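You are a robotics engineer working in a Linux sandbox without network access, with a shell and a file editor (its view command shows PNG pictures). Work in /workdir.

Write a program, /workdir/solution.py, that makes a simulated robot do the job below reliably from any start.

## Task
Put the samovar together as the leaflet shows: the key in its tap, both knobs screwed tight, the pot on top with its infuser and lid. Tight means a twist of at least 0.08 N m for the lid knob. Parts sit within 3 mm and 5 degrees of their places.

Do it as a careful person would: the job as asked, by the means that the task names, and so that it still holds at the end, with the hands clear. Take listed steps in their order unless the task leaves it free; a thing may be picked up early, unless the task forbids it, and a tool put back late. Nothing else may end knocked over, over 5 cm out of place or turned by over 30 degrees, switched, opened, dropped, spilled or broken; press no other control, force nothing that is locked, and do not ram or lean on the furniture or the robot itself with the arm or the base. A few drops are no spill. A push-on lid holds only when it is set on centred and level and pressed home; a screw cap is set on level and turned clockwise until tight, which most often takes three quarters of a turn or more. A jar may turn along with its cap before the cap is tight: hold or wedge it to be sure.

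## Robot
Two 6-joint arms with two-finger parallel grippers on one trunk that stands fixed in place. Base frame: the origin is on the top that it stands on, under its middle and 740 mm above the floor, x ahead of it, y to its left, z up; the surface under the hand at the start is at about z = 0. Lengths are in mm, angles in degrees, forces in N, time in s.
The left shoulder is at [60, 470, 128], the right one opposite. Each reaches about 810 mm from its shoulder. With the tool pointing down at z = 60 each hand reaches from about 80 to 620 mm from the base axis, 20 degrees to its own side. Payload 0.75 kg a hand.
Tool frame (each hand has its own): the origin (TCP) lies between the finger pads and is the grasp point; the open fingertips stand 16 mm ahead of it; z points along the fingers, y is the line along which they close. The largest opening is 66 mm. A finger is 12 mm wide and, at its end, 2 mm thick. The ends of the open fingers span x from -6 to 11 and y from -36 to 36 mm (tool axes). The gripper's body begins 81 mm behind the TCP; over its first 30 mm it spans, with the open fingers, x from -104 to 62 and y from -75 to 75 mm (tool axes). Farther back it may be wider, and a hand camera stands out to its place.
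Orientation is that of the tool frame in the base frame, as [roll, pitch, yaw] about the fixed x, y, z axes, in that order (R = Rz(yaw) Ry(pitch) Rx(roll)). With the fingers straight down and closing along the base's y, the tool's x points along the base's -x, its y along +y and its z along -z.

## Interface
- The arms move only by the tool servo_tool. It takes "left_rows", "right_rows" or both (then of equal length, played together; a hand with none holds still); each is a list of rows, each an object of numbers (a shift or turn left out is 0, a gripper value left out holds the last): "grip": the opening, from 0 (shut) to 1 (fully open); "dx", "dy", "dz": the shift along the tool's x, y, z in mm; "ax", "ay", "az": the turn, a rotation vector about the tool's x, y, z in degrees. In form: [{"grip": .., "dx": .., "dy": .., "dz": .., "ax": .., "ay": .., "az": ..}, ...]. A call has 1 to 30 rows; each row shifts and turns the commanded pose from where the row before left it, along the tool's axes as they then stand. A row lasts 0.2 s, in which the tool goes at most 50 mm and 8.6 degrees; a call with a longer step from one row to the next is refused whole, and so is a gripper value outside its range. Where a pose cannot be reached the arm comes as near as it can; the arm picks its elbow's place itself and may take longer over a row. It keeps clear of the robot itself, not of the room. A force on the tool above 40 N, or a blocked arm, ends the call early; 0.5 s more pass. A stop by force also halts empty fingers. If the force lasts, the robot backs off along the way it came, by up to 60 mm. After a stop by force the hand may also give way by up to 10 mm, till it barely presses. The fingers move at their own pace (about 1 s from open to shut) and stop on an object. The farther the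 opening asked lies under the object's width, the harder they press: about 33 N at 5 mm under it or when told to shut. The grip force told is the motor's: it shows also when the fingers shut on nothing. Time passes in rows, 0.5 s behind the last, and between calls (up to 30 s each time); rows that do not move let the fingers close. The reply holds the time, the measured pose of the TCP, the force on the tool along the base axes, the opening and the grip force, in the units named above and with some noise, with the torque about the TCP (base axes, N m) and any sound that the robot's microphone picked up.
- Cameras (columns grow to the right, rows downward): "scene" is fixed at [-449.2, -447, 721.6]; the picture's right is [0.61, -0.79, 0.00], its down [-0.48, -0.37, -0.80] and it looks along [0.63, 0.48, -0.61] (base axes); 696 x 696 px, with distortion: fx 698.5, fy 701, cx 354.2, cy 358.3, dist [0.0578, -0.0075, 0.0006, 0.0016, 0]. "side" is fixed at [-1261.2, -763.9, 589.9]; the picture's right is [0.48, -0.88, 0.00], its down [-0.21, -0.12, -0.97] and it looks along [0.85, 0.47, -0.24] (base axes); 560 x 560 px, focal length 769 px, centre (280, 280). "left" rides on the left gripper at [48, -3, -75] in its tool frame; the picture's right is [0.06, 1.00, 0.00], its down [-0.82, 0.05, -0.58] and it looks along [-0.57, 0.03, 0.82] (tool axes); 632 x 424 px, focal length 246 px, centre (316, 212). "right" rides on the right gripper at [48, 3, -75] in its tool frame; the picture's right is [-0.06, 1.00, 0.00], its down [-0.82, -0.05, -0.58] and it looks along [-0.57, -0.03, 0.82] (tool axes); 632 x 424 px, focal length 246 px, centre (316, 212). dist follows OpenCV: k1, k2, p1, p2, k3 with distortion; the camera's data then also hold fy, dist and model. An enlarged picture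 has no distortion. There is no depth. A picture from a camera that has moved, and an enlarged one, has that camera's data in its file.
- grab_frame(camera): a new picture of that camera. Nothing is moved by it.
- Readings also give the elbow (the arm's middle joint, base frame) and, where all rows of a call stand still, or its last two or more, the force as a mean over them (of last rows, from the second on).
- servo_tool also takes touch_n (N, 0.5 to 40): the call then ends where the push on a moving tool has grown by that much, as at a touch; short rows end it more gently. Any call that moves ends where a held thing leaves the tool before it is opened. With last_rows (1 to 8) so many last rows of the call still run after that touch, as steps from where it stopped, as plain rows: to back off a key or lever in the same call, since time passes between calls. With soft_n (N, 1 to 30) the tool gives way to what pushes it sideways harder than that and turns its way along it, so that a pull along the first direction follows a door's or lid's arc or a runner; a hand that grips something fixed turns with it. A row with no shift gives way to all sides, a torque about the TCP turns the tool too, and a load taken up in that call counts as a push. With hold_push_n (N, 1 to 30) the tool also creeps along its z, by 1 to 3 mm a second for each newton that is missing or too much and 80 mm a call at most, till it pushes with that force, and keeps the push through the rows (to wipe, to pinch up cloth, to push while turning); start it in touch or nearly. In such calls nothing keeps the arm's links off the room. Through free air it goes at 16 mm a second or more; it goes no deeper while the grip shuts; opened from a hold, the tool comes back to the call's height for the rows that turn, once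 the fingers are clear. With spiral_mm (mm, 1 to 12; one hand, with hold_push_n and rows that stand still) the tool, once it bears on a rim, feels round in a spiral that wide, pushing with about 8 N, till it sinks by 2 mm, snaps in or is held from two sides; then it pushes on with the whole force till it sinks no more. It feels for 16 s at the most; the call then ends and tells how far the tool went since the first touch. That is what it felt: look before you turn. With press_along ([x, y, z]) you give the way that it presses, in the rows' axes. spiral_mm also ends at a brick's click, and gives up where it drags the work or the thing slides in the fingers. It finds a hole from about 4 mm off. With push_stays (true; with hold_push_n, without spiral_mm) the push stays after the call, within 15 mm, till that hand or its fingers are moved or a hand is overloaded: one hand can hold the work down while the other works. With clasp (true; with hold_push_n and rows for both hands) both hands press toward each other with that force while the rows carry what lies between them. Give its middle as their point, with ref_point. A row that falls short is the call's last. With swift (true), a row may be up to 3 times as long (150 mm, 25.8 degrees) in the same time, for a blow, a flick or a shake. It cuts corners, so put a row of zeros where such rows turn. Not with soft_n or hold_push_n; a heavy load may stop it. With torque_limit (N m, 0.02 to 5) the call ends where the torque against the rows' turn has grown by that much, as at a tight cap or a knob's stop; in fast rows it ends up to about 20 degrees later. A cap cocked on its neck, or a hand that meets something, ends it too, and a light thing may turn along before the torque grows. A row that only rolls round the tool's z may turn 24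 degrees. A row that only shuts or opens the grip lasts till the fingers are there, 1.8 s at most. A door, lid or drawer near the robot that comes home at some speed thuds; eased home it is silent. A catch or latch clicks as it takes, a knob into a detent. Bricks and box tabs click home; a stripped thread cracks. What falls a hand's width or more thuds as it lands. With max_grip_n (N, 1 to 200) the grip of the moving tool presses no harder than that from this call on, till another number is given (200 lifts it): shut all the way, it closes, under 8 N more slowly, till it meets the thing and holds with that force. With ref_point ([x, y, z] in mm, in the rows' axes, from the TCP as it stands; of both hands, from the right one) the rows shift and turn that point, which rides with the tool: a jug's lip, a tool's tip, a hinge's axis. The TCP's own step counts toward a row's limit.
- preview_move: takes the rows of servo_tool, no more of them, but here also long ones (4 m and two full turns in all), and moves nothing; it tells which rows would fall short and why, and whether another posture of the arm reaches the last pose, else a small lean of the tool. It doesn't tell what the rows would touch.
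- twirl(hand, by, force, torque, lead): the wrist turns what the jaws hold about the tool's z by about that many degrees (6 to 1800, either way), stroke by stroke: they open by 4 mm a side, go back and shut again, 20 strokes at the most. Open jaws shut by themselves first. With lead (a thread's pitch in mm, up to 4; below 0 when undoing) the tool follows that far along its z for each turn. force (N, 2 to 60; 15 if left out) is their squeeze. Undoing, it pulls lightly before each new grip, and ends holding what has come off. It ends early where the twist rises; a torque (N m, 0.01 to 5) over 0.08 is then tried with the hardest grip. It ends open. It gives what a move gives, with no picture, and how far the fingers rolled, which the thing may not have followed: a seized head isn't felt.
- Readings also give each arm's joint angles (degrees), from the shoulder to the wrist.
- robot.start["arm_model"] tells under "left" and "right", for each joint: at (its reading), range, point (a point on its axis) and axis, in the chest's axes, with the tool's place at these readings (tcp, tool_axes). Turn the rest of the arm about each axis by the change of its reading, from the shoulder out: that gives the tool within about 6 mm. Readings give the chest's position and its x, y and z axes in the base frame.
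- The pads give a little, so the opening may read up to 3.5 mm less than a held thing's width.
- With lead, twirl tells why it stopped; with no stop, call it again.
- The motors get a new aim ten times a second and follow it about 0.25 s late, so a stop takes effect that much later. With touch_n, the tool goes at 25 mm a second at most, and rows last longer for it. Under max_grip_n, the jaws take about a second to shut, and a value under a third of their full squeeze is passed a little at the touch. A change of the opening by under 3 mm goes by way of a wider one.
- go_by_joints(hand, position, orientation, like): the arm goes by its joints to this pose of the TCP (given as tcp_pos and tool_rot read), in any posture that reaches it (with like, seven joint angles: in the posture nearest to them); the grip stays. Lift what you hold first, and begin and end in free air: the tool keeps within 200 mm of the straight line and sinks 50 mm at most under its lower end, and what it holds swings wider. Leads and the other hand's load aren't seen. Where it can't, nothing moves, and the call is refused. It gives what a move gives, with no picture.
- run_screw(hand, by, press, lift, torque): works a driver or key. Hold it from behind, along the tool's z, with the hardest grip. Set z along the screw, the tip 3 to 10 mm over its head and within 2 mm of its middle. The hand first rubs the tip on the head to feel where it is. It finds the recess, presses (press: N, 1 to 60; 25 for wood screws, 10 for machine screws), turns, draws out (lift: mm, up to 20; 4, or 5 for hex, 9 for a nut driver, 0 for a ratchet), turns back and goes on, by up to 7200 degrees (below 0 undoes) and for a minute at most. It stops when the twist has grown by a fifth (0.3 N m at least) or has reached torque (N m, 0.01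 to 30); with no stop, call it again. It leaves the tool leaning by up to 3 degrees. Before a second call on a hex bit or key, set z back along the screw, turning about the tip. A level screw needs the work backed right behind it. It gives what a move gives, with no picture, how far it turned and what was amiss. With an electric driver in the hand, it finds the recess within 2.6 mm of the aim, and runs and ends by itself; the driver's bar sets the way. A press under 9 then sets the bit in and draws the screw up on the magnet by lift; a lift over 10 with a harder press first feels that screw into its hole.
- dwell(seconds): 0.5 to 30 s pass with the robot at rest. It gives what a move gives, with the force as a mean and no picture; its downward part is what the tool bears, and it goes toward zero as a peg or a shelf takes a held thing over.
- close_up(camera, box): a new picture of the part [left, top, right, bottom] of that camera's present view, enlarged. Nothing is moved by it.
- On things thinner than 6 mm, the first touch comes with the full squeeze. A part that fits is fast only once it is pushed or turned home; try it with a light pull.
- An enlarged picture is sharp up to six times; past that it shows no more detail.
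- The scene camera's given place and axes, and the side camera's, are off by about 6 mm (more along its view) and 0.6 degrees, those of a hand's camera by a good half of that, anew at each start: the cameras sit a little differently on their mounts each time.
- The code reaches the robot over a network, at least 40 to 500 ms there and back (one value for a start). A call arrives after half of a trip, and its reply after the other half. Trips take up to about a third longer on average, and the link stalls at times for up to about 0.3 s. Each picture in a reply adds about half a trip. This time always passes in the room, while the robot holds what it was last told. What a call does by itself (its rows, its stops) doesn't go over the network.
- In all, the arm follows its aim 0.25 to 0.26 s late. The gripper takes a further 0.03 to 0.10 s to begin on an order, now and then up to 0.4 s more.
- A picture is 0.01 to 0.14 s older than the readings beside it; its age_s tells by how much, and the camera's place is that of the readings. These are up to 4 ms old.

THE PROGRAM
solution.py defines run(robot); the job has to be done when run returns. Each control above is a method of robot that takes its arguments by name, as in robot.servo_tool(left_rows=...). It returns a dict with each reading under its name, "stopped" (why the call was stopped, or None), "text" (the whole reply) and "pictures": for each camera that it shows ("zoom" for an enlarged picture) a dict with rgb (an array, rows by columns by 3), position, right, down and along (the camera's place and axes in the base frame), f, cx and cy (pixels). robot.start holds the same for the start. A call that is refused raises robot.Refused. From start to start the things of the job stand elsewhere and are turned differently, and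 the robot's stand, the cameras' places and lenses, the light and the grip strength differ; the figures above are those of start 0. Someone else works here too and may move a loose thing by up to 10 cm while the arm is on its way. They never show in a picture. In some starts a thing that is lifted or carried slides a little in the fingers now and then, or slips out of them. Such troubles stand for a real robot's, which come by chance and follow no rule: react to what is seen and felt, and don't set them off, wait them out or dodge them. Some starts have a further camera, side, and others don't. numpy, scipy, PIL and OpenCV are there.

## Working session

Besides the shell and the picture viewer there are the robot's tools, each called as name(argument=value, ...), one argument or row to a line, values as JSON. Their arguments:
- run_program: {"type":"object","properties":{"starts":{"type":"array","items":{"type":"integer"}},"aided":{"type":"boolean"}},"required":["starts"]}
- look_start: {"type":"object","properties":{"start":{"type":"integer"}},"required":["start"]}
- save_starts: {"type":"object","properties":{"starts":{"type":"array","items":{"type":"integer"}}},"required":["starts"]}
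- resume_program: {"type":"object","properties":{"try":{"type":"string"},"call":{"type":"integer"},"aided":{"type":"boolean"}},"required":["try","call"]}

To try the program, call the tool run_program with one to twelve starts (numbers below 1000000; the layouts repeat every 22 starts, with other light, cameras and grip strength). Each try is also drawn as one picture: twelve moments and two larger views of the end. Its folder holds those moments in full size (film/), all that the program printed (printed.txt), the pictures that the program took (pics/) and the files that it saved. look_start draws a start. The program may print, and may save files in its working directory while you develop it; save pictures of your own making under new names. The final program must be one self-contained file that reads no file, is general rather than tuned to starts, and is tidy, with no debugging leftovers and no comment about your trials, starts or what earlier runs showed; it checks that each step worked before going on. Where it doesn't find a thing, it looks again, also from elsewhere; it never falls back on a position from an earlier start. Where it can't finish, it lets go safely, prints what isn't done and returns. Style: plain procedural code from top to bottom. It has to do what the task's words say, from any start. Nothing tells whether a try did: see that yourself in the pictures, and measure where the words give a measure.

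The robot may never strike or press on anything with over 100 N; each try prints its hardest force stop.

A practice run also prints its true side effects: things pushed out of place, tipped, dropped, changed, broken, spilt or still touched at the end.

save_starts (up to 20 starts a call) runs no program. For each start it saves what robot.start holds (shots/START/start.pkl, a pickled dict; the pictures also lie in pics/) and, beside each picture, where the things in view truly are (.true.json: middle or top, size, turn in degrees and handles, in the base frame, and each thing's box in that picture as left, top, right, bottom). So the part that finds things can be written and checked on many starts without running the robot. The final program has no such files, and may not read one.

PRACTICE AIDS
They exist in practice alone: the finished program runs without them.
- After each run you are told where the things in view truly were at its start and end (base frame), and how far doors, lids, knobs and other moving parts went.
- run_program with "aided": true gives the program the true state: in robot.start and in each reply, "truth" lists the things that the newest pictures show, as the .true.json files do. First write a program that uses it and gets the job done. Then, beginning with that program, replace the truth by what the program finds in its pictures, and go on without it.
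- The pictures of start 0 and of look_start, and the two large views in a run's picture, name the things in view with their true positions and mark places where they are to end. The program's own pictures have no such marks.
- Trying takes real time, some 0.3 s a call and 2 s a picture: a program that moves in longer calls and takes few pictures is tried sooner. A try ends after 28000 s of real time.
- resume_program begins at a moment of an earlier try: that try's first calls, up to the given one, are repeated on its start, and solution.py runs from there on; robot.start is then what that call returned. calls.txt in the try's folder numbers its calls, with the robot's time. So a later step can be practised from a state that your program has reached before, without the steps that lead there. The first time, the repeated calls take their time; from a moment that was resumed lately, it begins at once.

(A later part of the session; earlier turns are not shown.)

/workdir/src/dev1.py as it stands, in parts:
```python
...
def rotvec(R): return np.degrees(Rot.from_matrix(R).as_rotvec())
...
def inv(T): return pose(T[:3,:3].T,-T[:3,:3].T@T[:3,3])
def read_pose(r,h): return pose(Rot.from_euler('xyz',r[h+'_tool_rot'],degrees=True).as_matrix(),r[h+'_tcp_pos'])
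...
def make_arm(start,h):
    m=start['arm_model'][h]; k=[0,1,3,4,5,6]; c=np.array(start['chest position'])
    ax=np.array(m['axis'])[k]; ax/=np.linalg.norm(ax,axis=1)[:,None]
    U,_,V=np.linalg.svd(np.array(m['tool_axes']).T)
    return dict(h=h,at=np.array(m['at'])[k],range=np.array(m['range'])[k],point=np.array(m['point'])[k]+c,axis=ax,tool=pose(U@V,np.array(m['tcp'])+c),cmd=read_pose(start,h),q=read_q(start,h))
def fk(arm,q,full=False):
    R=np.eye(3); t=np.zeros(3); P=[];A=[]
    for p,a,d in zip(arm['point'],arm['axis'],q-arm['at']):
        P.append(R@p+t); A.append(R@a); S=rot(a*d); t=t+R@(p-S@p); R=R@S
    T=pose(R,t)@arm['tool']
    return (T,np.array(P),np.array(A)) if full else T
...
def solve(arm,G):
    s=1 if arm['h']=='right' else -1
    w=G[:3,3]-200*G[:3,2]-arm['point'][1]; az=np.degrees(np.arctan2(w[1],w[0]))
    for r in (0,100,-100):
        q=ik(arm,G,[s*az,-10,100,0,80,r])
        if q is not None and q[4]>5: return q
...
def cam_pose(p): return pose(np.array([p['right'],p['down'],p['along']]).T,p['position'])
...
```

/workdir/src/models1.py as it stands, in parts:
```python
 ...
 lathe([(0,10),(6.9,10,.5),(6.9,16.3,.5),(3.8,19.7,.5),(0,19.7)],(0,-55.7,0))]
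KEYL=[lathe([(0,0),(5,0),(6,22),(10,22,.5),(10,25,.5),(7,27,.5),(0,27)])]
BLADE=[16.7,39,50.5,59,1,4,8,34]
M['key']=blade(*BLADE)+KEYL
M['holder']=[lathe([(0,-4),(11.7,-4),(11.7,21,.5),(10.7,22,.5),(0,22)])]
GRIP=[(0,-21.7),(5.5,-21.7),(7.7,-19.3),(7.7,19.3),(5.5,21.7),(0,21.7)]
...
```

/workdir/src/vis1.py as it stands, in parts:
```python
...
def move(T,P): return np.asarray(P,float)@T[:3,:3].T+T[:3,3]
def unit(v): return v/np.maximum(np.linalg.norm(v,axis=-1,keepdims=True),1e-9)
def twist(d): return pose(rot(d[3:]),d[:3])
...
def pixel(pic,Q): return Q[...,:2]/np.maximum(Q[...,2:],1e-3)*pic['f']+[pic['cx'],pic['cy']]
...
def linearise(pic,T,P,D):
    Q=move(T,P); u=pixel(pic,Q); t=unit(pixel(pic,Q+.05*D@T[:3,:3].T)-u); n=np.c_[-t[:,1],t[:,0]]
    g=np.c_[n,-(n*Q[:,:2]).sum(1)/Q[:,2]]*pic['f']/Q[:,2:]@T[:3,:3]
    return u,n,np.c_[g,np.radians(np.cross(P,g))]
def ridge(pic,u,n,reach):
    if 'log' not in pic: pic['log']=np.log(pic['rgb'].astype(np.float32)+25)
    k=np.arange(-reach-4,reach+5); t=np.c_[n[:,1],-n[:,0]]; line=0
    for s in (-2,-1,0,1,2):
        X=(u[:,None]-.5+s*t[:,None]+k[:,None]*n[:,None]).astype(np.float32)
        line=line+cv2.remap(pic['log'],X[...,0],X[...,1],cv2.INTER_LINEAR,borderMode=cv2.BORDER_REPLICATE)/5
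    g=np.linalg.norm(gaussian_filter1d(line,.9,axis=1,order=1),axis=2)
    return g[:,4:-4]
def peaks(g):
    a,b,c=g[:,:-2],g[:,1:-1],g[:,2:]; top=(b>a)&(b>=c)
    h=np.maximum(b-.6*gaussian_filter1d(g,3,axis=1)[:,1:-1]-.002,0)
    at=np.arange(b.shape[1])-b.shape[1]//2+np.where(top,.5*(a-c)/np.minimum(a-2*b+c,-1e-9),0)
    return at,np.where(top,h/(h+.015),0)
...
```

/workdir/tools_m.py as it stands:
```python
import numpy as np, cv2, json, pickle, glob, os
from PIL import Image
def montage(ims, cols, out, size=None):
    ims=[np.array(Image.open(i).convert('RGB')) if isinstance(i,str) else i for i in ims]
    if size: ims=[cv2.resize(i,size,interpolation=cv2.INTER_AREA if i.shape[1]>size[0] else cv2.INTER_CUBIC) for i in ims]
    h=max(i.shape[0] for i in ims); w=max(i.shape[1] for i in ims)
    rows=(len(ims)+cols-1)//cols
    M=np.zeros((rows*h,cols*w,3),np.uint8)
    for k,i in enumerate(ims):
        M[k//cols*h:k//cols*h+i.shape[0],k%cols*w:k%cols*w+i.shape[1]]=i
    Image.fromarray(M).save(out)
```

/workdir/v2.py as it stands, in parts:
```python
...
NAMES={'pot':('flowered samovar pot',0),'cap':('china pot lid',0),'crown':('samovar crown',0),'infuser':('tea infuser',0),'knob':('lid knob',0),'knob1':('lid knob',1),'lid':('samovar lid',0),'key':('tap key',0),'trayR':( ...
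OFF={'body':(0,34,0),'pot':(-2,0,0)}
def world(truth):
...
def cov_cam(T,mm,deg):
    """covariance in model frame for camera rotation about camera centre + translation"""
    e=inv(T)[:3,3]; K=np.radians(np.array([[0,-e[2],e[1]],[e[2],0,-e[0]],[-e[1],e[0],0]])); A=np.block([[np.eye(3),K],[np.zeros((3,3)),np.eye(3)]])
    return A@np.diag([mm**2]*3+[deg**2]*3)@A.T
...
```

View /workdir/v/a.png

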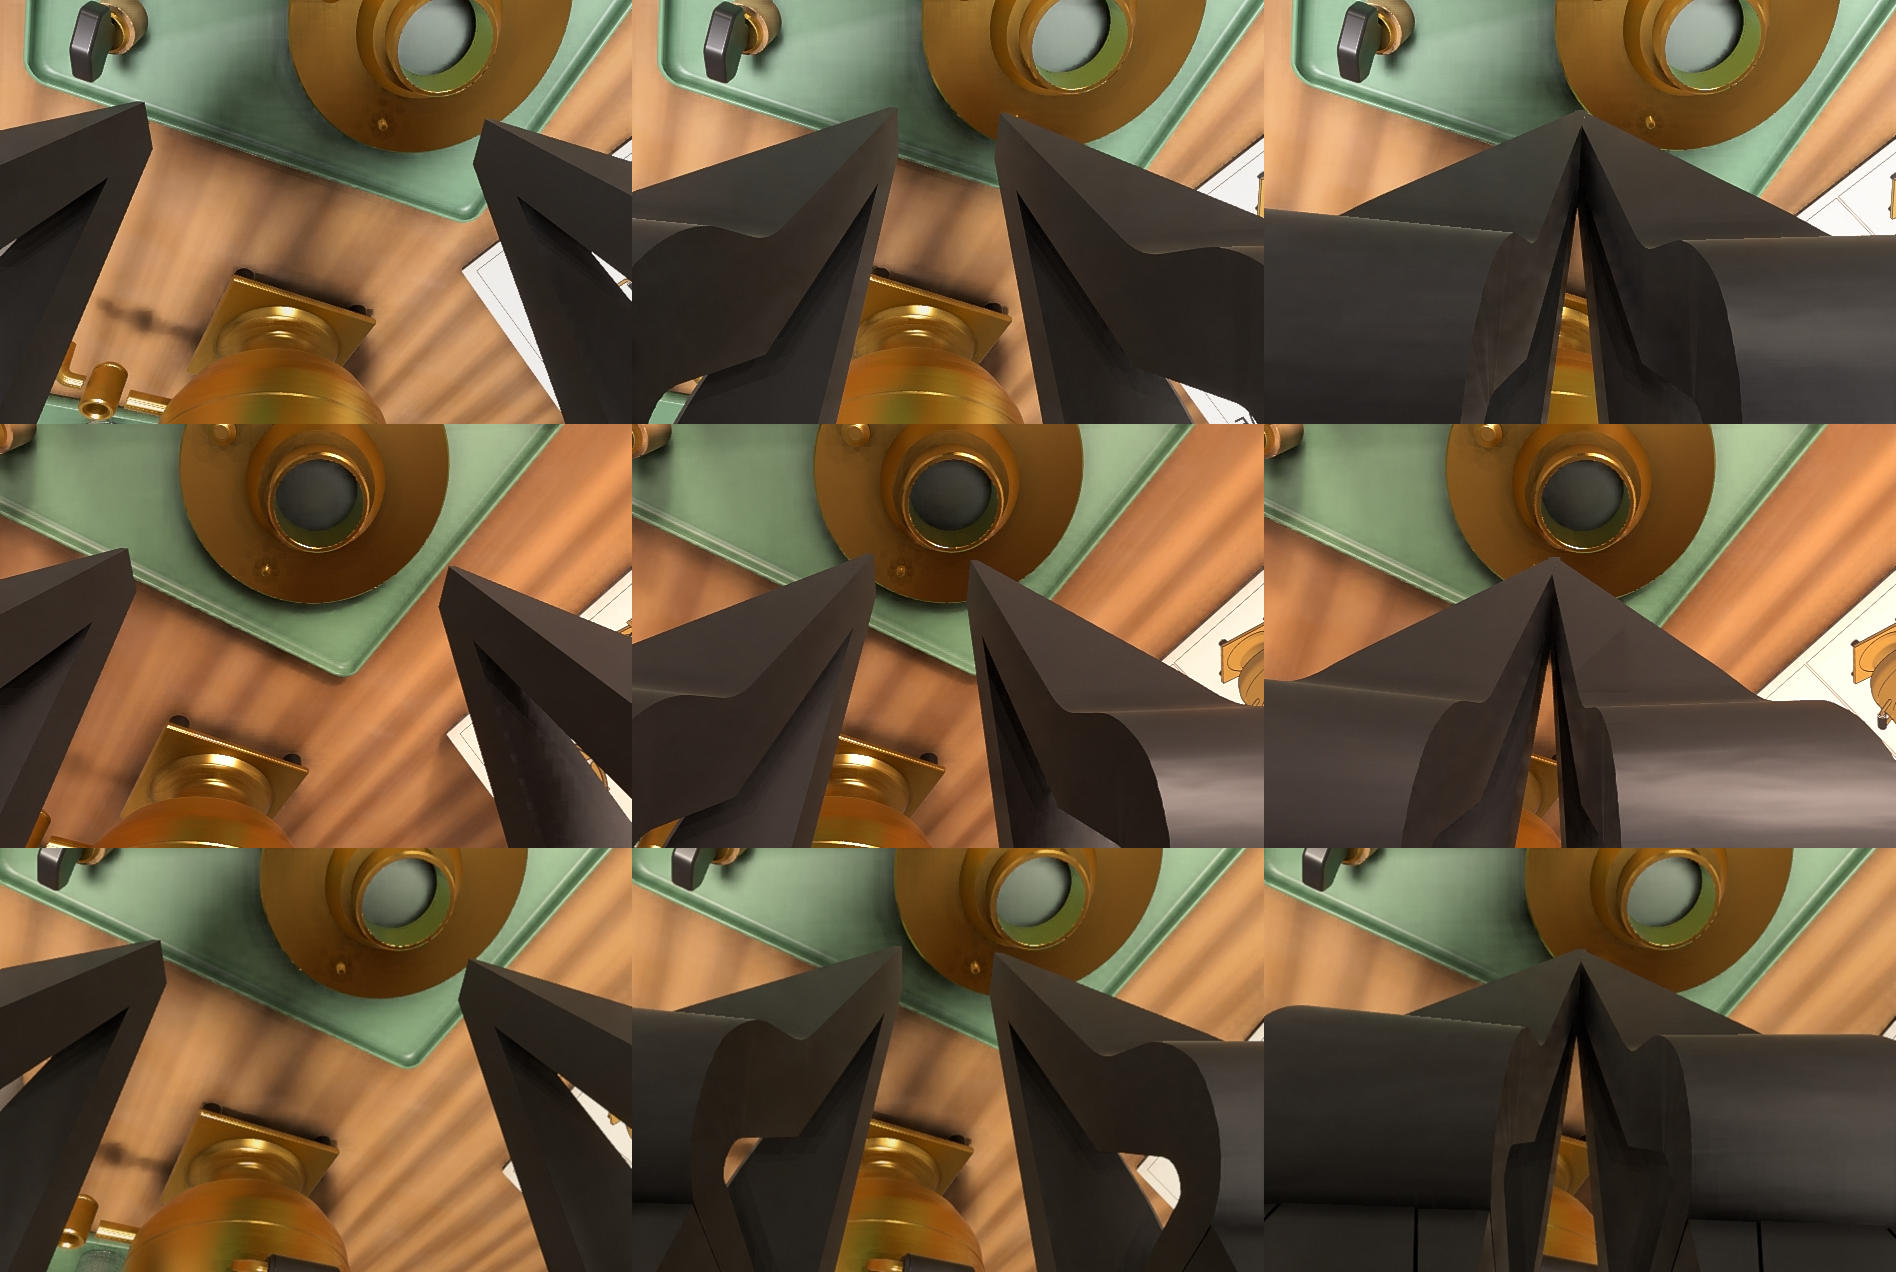

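View /workdir/v/b.png

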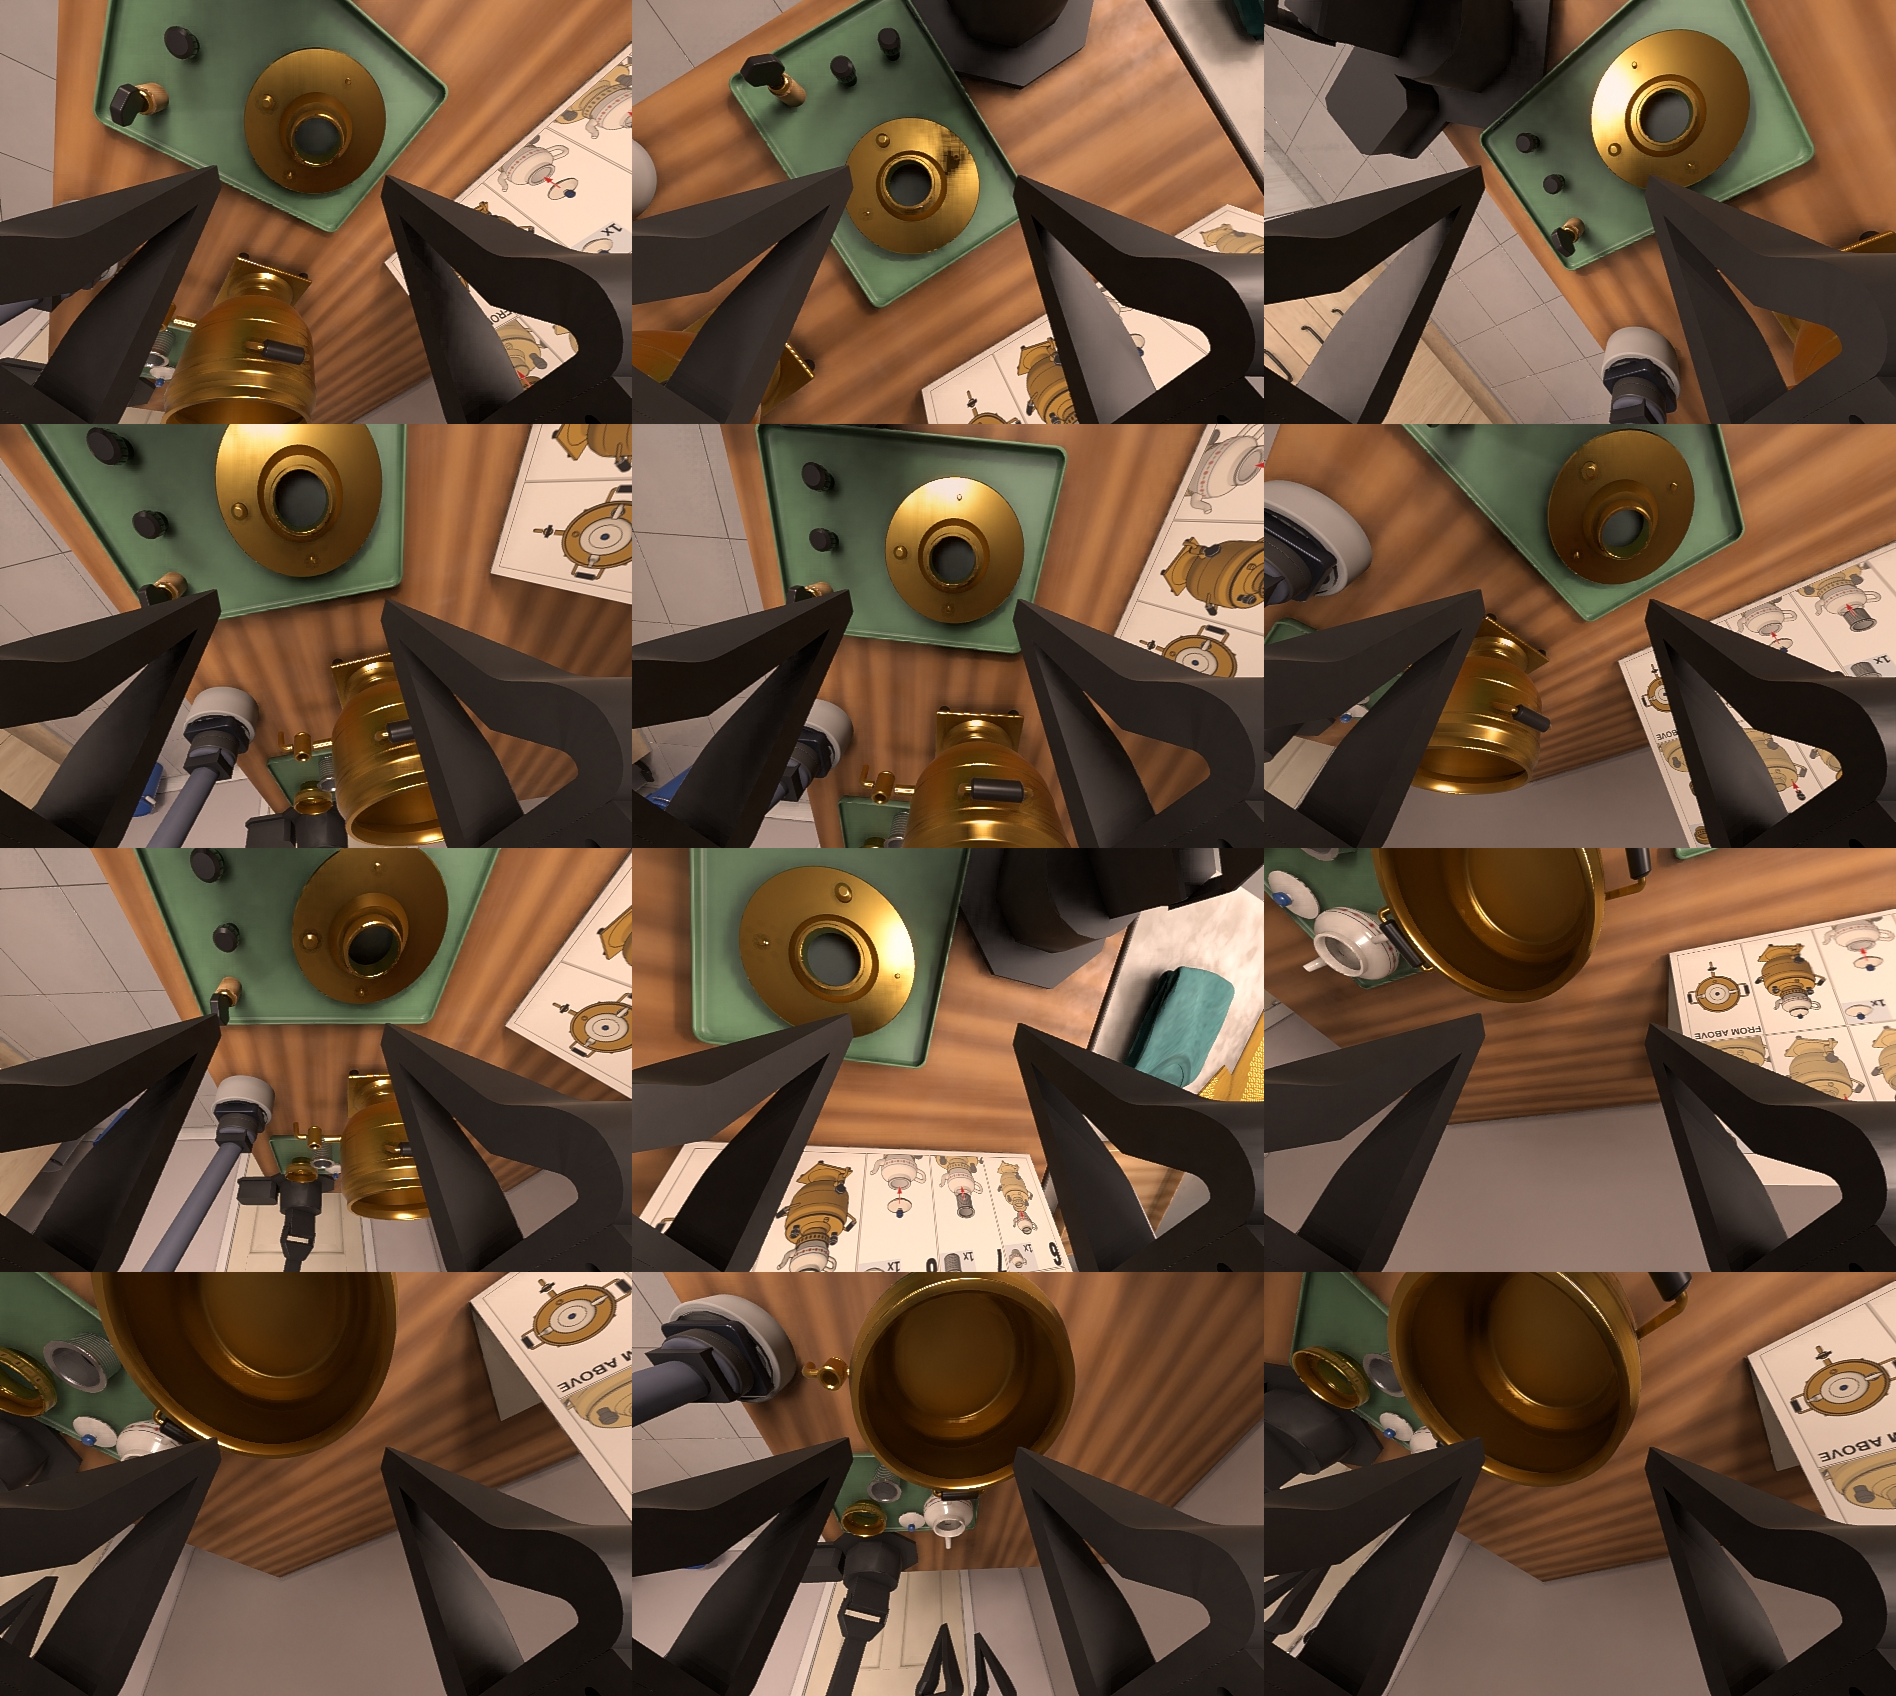

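View /workdir/start0/pics/000_scene.png

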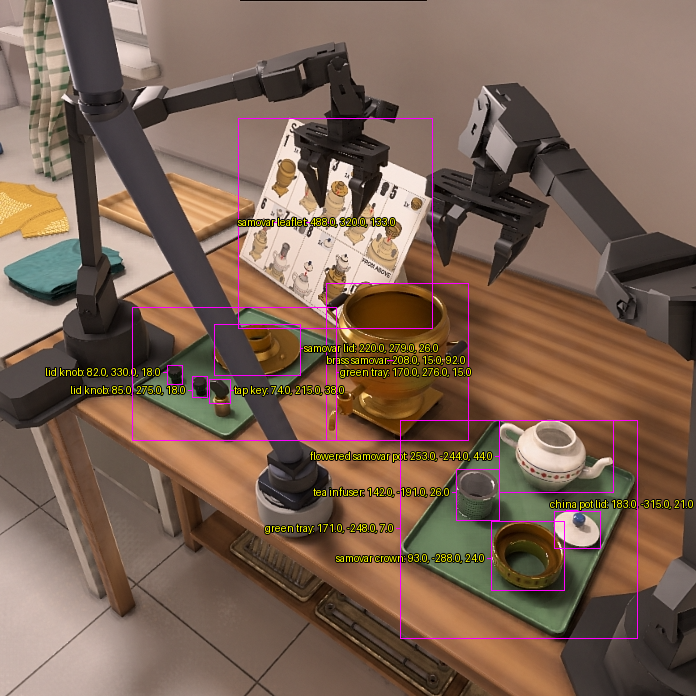

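```bash
cd /workdir && python - <<'E'
s=open('src/models1.py').read()
import re
s=re.sub(r"SP=\[.*\n","SP=[(40.6,30.1,9.5),(60.1,41.75,6.5),(63.25,59.5,5.5),(70.6,70.75,4.5)]; HA=[(-40.6,58,4.3),(-60.75,62,4.3),(-68.75,56,4.3),(-68.9,40,4.3),(-59.5,35.25,4.5),(-42.5,30.6,4.4)]\n",s)
s=s.replace("(10,22,.5),(10,25,.5),(7,27,.5),(0,27)","(9.9,22,.5),(9.9,25,.5),(8.3,26.6,.5),(0,26.6)").replace("[16.7,39,50.5,59,1,4,8,34]","[15.8,38.5,50.6,58.5,1.5,4,6.1,32.75]")
s=s.replace("(11.7,-4),(11.7,21,.5),(10.7,22,.5),(0,22)","(11.9,-4),(11.9,20.8,.5),(10.9,21.8,.5),(0,21.8)")
open('src/models1.py','w').write(s)
E
sed -i "s/'pot':(-2,0,0)/'pot':(-.7,0,0)/" v2.py
cat > t7.py <<'E'
exec(open('v2.py').read())
log,truth=pickle.load(open('runs/009_start5/log.pkl','rb'))
for t in truth: print({k:v for k,v in t.items() if k not in('box',)})
print(log[0]['r']['text']); print({k:v for k,v in log[0]['p'].items() if k!='rgb'})
E
python t7.py; cat runs/009_start5/printed.txt | tail -30; ls runs/009_start5
```

```text
{'name': 'brass samovar', 'centre': [202.0, 2.0, 92.0], 'size': [223.0, 231.0, 183.0], 'yaw': -88.0, 'tilt': 0, 'foot_top_z': [0.0, 183.0]}
{'name': 'tap key', 'centre': [34.0, 212.0, 38.0], 'size': [34.0, 20.0, 59.0], 'yaw': -92.0, 'tilt': 0, 'foot_top_z': [8.0, 67.0]}
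{'name': 'samovar lid', 'centre': [186.0, 262.0, 26.0], 'size': [146.0, 146.0, 43.0], 'yaw': -92.0, 'tilt': 0, 'foot_top_z': [4.0, 47.0]}
{'name': 'samovar crown', 'centre': [75.0, -297.0, 24.0], 'size': [81.0, 81.0, 40.0], 'yaw': -90.0, 'tilt': 0, 'foot_top_z': [4.0, 44.0]}
{'name': 'flowered samovar pot', 'centre': [237.0, -264.0, 44.0], 'size': [154.0, 89.0, 80.0], 'yaw': -90.0, 'tilt': 0, 'foot_top_z': [4.0, 84.0]}
{'name': 'tea infuser', 'centre': [131.0, -204.0, 26.0], 'size': [54.0, 54.0, 44.0], 'yaw': -90.0, 'tilt': 0, 'foot_top_z': [4.0, 49.0]}
{'name': 'china pot lid', 'centre': [163.0, -331.0, 21.0], 'size': [55.0, 55.0, 33.0], 'yaw': -90.0, 'tilt': 0, 'foot_top_z': [4.0, 37.0]}
{'name': 'lid knob', 'centre': [52.0, 327.0, 18.0], 'size': [22.0, 22.0, 28.0], 'yaw': -92.0, 'tilt': 0, 'foot_top_z': [4.0, 32.0]}
{'name': 'lid knob', 'centre': [51.0, 272.0, 18.0], 'size': [22.0, 22.0, 28.0], 'yaw': -92.0, 'tilt': 0, 'foot_top_z': [4.0, 32.0]}
{'name': 'green tray', 'centre': [155.0, -262.0, 7.0], 'size': [210.0, 290.0, 13.0], 'yaw': -90.0, 'tilt': 0, 'foot_top_z': [0.0, 13.0]}
{'name': 'green tray', 'centre': [136.0, 264.0, 15.0], 'size': [210.0, 290.0, 30.0], 'yaw': -92.0, 'tilt': 0, 'foot_top_z': [0.0, 30.0]}
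{'name': 'samovar leaflet', 'centre': [491.0, 345.0, 133.0], 'size': [420.0, 193.0, 265.0], 'yaw': -94.0, 'tilt': 0, 'foot_top_z': [0.0, 265.0]}
t: 4.3
left_tcp_pos: [151.9, 268.4, 200.5]
left_tool_rot: [179.9, -0.1, 115.7]
left_ft_force: [2.7, -4.4, 2.6]
left_wrist_torque: [0.15, 0.06, 0.01]
left_finger_gap: 66.2
left_gripper_force: 0.0
left_joint angles: [65.6, -25.8, 0.0, 120.4, -0.1, 85.6, 1.2]
left_elbow: [25.0, 540.3, 424.7]
right_tcp_pos: [249.9, -276.4, 249.8]
right_tool_rot: [180.0, -0.5, -135.3]
right_ft_force: [3.9, 4.8, 2.9]
right_wrist_torque: [-0.15, 0.14, 0.0]
right_finger_gap: 65.8
right_gripper_force: 0.0
right_joint angles: [45.6, -16.2, 0.0, 103.0, 0.0, 93.8, 0.8]
right_elbow: [41.4, -487.8, 434.5]
left joints allow a turn about the tool's z of: [170.0, -170.0]
chest position: [0.1, 0.0, 127.9]
chest axes: [[1.0, 0.0, 0.0], [0.0, 1.0, 0.0], [0.0, 0.0, 1.0]]
{'position': array([128.9, 311. , 274.3]), 'right': array([0.87, 0.49, 0.  ]), 'down': array([ 0.4 , -0.72,  0.57]), 'along': array([ 0.28, -0.5 , -0.82]), 'f': 245.7, 'cx': 316.0, 'cy': 212.0, 'age_s': 0.022}
calls.txt
film
film.png
fing.pkl
log.pkl
pics
printed.txt
solution.py
```

```bash
cd /workdir && cat > t8.py <<'E'
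exec(open('v2.py').read())
from scipy.optimize import least_squares
views=[]; cams=[]
for s in (22,5,14):
    f,_=pickle.load(open(f'runs/009_start{s}/fing.pkl','rb'))
    for h in ('left','right'):
        fs=[x for x in f if x['h']==h]; cams.append(dict(id=f'{s}{h}',T0=inv(cam_pose(fs[0]['p']))@fs[0]['tool'],v=[(x['p'],x['gap']) for x in fs[:3]]))
        print(cams[-1]['id'],inv(cams[-1]['T0'])[:3,3],inv(cams[-1]['T0'])[:3,:3].T.ravel().round(3))
for s in range(40):
    st=pickle.load(open(f'shots/{s}/start.pkl','rb'))
    for h in ('left','right'):
        p=st['pictures'][h]; cams.append(dict(id=f's{s}{h}',T0=inv(cam_pose(p))@read_pose(st,h),v=[(p,st[h+'_finger_gap'])]))
        if s<4: print(cams[-1]['id'],inv(cams[-1]['T0'])[:3,3],inv(cams[-1]['T0'])[:3,:3].T.ravel().round(3),p['f'],p['rgb'].shape)
print(set((c['v'][0][0]['f'],c['v'][0][0]['rgb'].shape) for c in cams[6:]))
a=make_arm(st,'left'); T,P,A=fk(a,a['q'],True); print(move(inv(T),P),A@T[:3,:3])
pickle.dump(cams,open('v/cams.pkl','wb'))
E
python t8.py
```

```text
22left [ 47.83  -3.45 -74.24] [ 0.06  1.    0.   -0.82  0.05 -0.57 -0.57  0.03  0.82]
22right [ 46.75   2.6  -74.77] [-0.06  1.    0.   -0.82 -0.05 -0.57 -0.57 -0.04  0.82]
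5left [ 47.81  -2.46 -74.64] [ 0.06  1.   -0.   -0.82  0.05 -0.57 -0.57  0.04  0.82]
5right [ 48.67   2.82 -74.64] [-0.06  1.   -0.   -0.82 -0.05 -0.57 -0.57 -0.03  0.82]
14left [ 47.69  -2.76 -74.14] [ 0.06  1.    0.   -0.82  0.05 -0.57 -0.57  0.03  0.82]
14right [ 48.5    3.45 -74.78] [-0.06  1.   -0.   -0.82 -0.05 -0.57 -0.57 -0.03  0.82]
s0left [ 48.4   -2.54 -74.08] [ 0.06  1.    0.   -0.82  0.05 -0.58 -0.57  0.03  0.82] 245.7 (424, 632, 3)
s0right [ 47.19   3.01 -74.79] [-0.06  1.    0.   -0.82 -0.05 -0.58 -0.57 -0.03  0.82] 245.7 (424, 632, 3)
s1left [ 47.38  -2.47 -73.18] [ 0.06  1.    0.   -0.82  0.05 -0.58 -0.57  0.04  0.82] 245.7 (424, 632, 3)
s1right [ 47.23   2.31 -74.89] [-0.06  1.    0.   -0.82 -0.05 -0.58 -0.57 -0.03  0.82] 245.7 (424, 632, 3)
s2left [ 47.53  -2.67 -74.2 ] [ 0.06  1.   -0.   -0.82  0.05 -0.58 -0.57  0.04  0.82] 245.7 (424, 632, 3)
s2right [ 47.61   2.19 -74.7 ] [-0.06  1.   -0.   -0.82 -0.05 -0.58 -0.58 -0.03  0.82] 245.7 (424, 632, 3)
s3left [ 48.32  -2.87 -74.28] [ 0.06  1.   -0.   -0.82  0.05 -0.57 -0.57  0.03  0.82] 245.7 (424, 632, 3)
s3right [ 47.77   3.73 -74.69] [-0.06  1.   -0.   -0.82 -0.05 -0.57 -0.57 -0.04  0.82] 245.7 (424, 632, 3)
{(245.7, (424, 632, 3))}
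[[ 214.78  377.84  204.98]
 [ 215.14  378.38  156.99]
 [ 141.64  248.81 -110.11]
 [  47.08   82.91 -169.85]
 [  -0.15    0.06 -199.72]
 [  -0.06    0.03  -95.01]] [[-0.01 -0.01  1.  ]
 [-0.87  0.5  -0.  ]
 [-0.87  0.5  -0.  ]
 [ 0.47  0.83  0.3 ]
 [-0.87  0.49  0.  ]
 [-0.    0.   -1.  ]]
```

```bash
cd /workdir && cat > t9.py <<'E'
exec(open('v2.py').read())
cams=pickle.load(open('v/cams.pkl','rb'))
# params: A(x,dy,z) B(x,dy,z) B2(dy) C(x,dy) at z=-20 ; D(x,dy) at z=-15
def segs(x,gap):
    A=np.array(x[0:3]);B=np.array(x[3:6]);B2=B+[0,x[6],0];C=np.array([x[7],x[8],-35]);D=np.array([x[9],x[10],-20])
    S=[]
    for sg in (1,-1):
        f=lambda P:(P+[0,gap/2,0])*[1,sg,1]
        S+=[(f(A),f(B),10),(f(A),f(C),40),(f(B2),f(D),30)]
    return S
def pts(x,gap):
    P=[];D=[]
    for a,b,n in segs(x,gap):
        t=(np.arange(n)+1)/(n+1); P.append(a+t[:,None]*(b-a)); D.append(np.tile(unit(b-a),(n,1)))
    return np.vstack(P),np.vstack(D)
def dark(pic,u,n,reach):
    return ridge(pic,u,n,reach)
x0=np.array([-5,0,16,5,0,16,1.5,-14,2,15,20.]); x=x0.copy(); n=len(x)
px=np.array([3,1,.3,3,1,.3,1,10,3,10,10.])
for c in cams: c['T']=c['T0'].copy()
def run(cs,sigs,shape=True):
  global x
  for sig in sigs:
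    N=n+6*len(cs); A=np.zeros((N,N)); b=np.zeros(N); A[:n,:n]=np.diag(1/px**2)+(0 if shape else 1e6*np.eye(n)); b[:n]=(x0-x)/px**2
    for k,c in enumerate(cs):
        o=n+6*k; L=np.linalg.inv(cov_cam(c['T0'],4,.4)); X=inv(c['T0'])@c['T']; A[o:o+6,o:o+6]+=L; b[o:o+6]-=L@np.r_[X[:3,3],rotvec(X[:3,:3])]; c['s']=[]
        for p,gap in c['v']:
            P,D=pts(x,gap); u,nn,J=linearise(p,c['T'],P,D); s=max(.8,sig*p['f']/246)
            ok=(u>3).all(1)&(u<[629,421]).all(1)
            at,h=peaks(ridge(p,u,nn,int(3*s)+4)); h=h*ok[:,None]
            pr=h**3*np.exp(-.5*(at/s)**2); tot=pr.sum(1)+.05; c['s'].append(pr.max(1).sum()/ok.sum())
            S=np.array([((pts(x+.01*np.eye(n)[i],gap)[0]-P)/.01*J[:,:3]).sum(1) for i in range(n)]).T
            JJ=np.c_[S,J]; idx=np.r_[np.arange(n),o+np.arange(6)]; wt=.3/s**2
            A[np.ix_(idx,idx)]+=(JJ.T*(pr.sum(1)/tot))@JJ*wt; b[idx]+=JJ.T@((pr*at).sum(1)/tot)*wt
    d=np.linalg.solve(A,b); x=x+d[:n]
    for k,c in enumerate(cs): c['T']=c['T']@twist(d[n+6*k:n+6*k+6])
    print(sig,x,np.mean([np.mean(c['s']) for c in cs]).round(2))
run(cams[:6],[15,15,12,10,8,6,5,4,3,2,1.5,1,1,.7,.5,.5])
ims=[]
for c in cams[:6]:
    print(c['id'],inv(c['T'])[:3,3]-inv(c['T0'])[:3,3],rotvec((c['T']@inv(c['T0']))[:3,:3]),np.round(c['s'],2))
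    p,g=c['v'][0]; im=p['rgb'].copy()
    for u in pixel(p,move(c['T'],pts(x,g)[0])): cv2.circle(im,tuple(int(v) for v in np.rint((u-.5)*8)),7,(255,0,255),-1,cv2.LINE_AA,3)
    ims.append(im)
montage(ims,3,'v/a.png')
run(cams[6:],[12,10,8,6,4,3,2,1.5,1,1],False)
run(cams,[1,1,1,.8,.8,.8,.8,.8])
E=np.array([np.r_[(c['T0']@inv(c['T']))[:3,3],rotvec((c['T']@inv(c['T0']))[:3,:3]),np.mean(c['s'])] for c in cams]); print(E.mean(0),E.std(0),np.sort(E[:,6])[:10],E[:6])
pickle.dump((x,{c['id']:c['T'] for c in cams}),open('v/mounts.pkl','wb'))
E
python t9.py
```

```text
15 [ -2.55   0.42  16.02   5.15  -0.81  16.03   1.48 -15.44   3.    13.72  21.76] 0.76
15 [ -2.07   0.42  16.02   5.85  -0.64  16.03   1.52 -16.14   3.9   13.71  21.93] 0.81
12 [ -1.79   0.4   16.03   6.66  -0.54  16.03   1.54 -17.95   4.85  12.91  22.98] 0.81
10 [ -1.71   0.37  16.04   7.02  -0.3   16.02   1.59 -19.75   5.58  12.64  22.82] 0.82
8 [ -1.75   0.35  16.04   7.07  -0.12  16.02   1.62 -21.71   6.24  12.73  22.21] 0.81
6 [ -2.06   0.34  16.05   7.04   0.01  16.01   1.64 -23.78   6.82  13.38  20.32] 0.8
5 [ -2.4    0.3   16.05   7.06   0.05  16.01   1.65 -24.74   6.97  13.79  19.33] 0.81
4 [ -2.58   0.18  16.05   7.15   0.01  16.01   1.69 -24.08   6.52  14.14  18.49] 0.81
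3 [ -2.51  -0.01  16.02   7.27  -0.05  16.01   1.76 -22.28   5.62  14.34  18.  ] 0.82
2 [ -2.41  -0.14  15.99   7.38  -0.11  16.02   1.87 -21.12   5.08  14.41  17.94] 0.83
1.5 [ -2.41  -0.15  15.99   7.44  -0.12  16.02   1.88 -21.11   5.08  14.43  17.93] 0.84
1 [ -2.4   -0.15  15.99   7.44  -0.11  16.02   1.9  -21.18   5.11  14.45  17.94] 0.83
1 [ -2.41  -0.15  15.99   7.44  -0.11  16.02   1.91 -21.17   5.11  14.45  17.94] 0.83
0.7 [ -2.4   -0.15  16.     7.42  -0.11  16.01   1.99 -21.21   5.13  14.46  17.93] 0.82
0.5 [ -2.39  -0.15  16.02   7.41  -0.12  15.99   2.06 -21.22   5.13  14.48  17.91] 0.79
0.5 [ -2.39  -0.15  16.02   7.41  -0.12  15.99   2.06 -21.22   5.13  14.48  17.91] 0.79
22left [-4.86  0.77  5.22] [-0.06 -0.18 -0.37] [0.82 0.75 0.76]
22right [ 0.42 -1.04  1.2 ] [-0.32 -0.05  0.1 ] [0.91 0.85 0.79]
5left [2.03 4.29 2.73] [ 0.15 -0.34 -0.15] [0.83 0.75 0.76]
5right [-2.95  0.25 -3.6 ] [ 0.21  0.27 -0.22] [0.83 0.81 0.74]
14left [-2.61 -0.06 -4.94] [ 0.03 -0.43  0.07] [0.87 0.79 0.72]
14right [ 0.33  3.5  -2.87] [0.22 0.15 0.07] [0.86 0.86 0.58]
12 [ -2.39  -0.15  16.02   7.41  -0.12  15.99   2.06 -21.22   5.13  14.48  17.91] 0.71
10 [ -2.39  -0.15  16.02   7.41  -0.12  15.99   2.06 -21.22   5.13  14.48  17.91] 0.76
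8 [ -2.39  -0.15  16.02   7.41  -0.12  15.99   2.06 -21.22   5.13  14.48  17.91] 0.77
6 [ -2.39  -0.15  16.02   7.41  -0.12  15.99   2.06 -21.22   5.13  14.48  17.91] 0.77
4 [ -2.39  -0.15  16.02   7.41  -0.12  15.99   2.06 -21.22   5.13  14.48  17.91] 0.76
3 [ -2.39  -0.15  16.02   7.41  -0.12  15.99   2.06 -21.22   5.13  14.48  17.91] 0.79
2 [ -2.39  -0.15  16.02   7.41  -0.12  15.99   2.06 -21.22   5.13  14.48  17.91] 0.8
1.5 [ -2.39  -0.15  16.02   7.41  -0.12  15.99   2.06 -21.22   5.13  14.48  17.91] 0.8
1 [ -2.39  -0.15  16.02   7.41  -0.12  15.99   2.06 -21.22   5.13  14.48  17.91] 0.79
1 [ -2.39  -0.15  16.02   7.41  -0.12  15.99   2.06 -21.22   5.13  14.48  17.91] 0.8
1 [ -1.4   -0.14  16.04   8.23  -0.09  16.14   2.42 -19.87   5.02  15.55  17.8 ] 0.8
1 [ -1.39  -0.14  16.04   8.22  -0.09  16.14   2.43 -19.86   5.01  15.54  17.8 ] 0.8
1 [ -1.39  -0.14  16.04   8.22  -0.09  16.14   2.42 -19.85   5.01  15.54  17.8 ] 0.8
0.8 [ -1.39  -0.14  16.03   8.21  -0.08  16.15   2.41 -19.89   5.03  15.55  17.76] 0.79
0.8 [ -1.39  -0.14  16.03   8.2   -0.07  16.15   2.44 -19.88   5.03  15.55  17.76] 0.8
0.8 [ -1.39  -0.14  16.03   8.21  -0.07  16.15   2.43 -19.88   5.03  15.55  17.76] 0.8
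0.8 [ -1.39  -0.14  16.03   8.2   -0.07  16.15   2.43 -19.88   5.03  15.55  17.75] 0.8
0.8 [ -1.4   -0.14  16.03   8.2   -0.07  16.15   2.43 -19.87   5.03  15.55  17.75] 0.8
[ 0.38  0.35 -0.24  0.01 -0.06 -0.02  0.8 ] [2.17 2.19 4.36 0.17 0.24 0.28 0.09] [0.4  0.47 0.51 0.54 0.57 0.61 0.64 0.69 0.72 0.75] [[ 0.59  0.13  6.39  0.01 -0.15 -0.36  0.82]
 [-1.14 -1.85  0.1  -0.25 -0.05  0.1   0.87]
 [ 4.47 -3.78  0.54  0.12 -0.34 -0.15  0.8 ]
 [ 0.29  3.64 -1.95  0.25  0.23 -0.21  0.82]
 [-0.05  4.09 -3.24  0.1  -0.36  0.07  0.81]
 [ 3.34  0.4  -3.33  0.23  0.1   0.06  0.82]]
```

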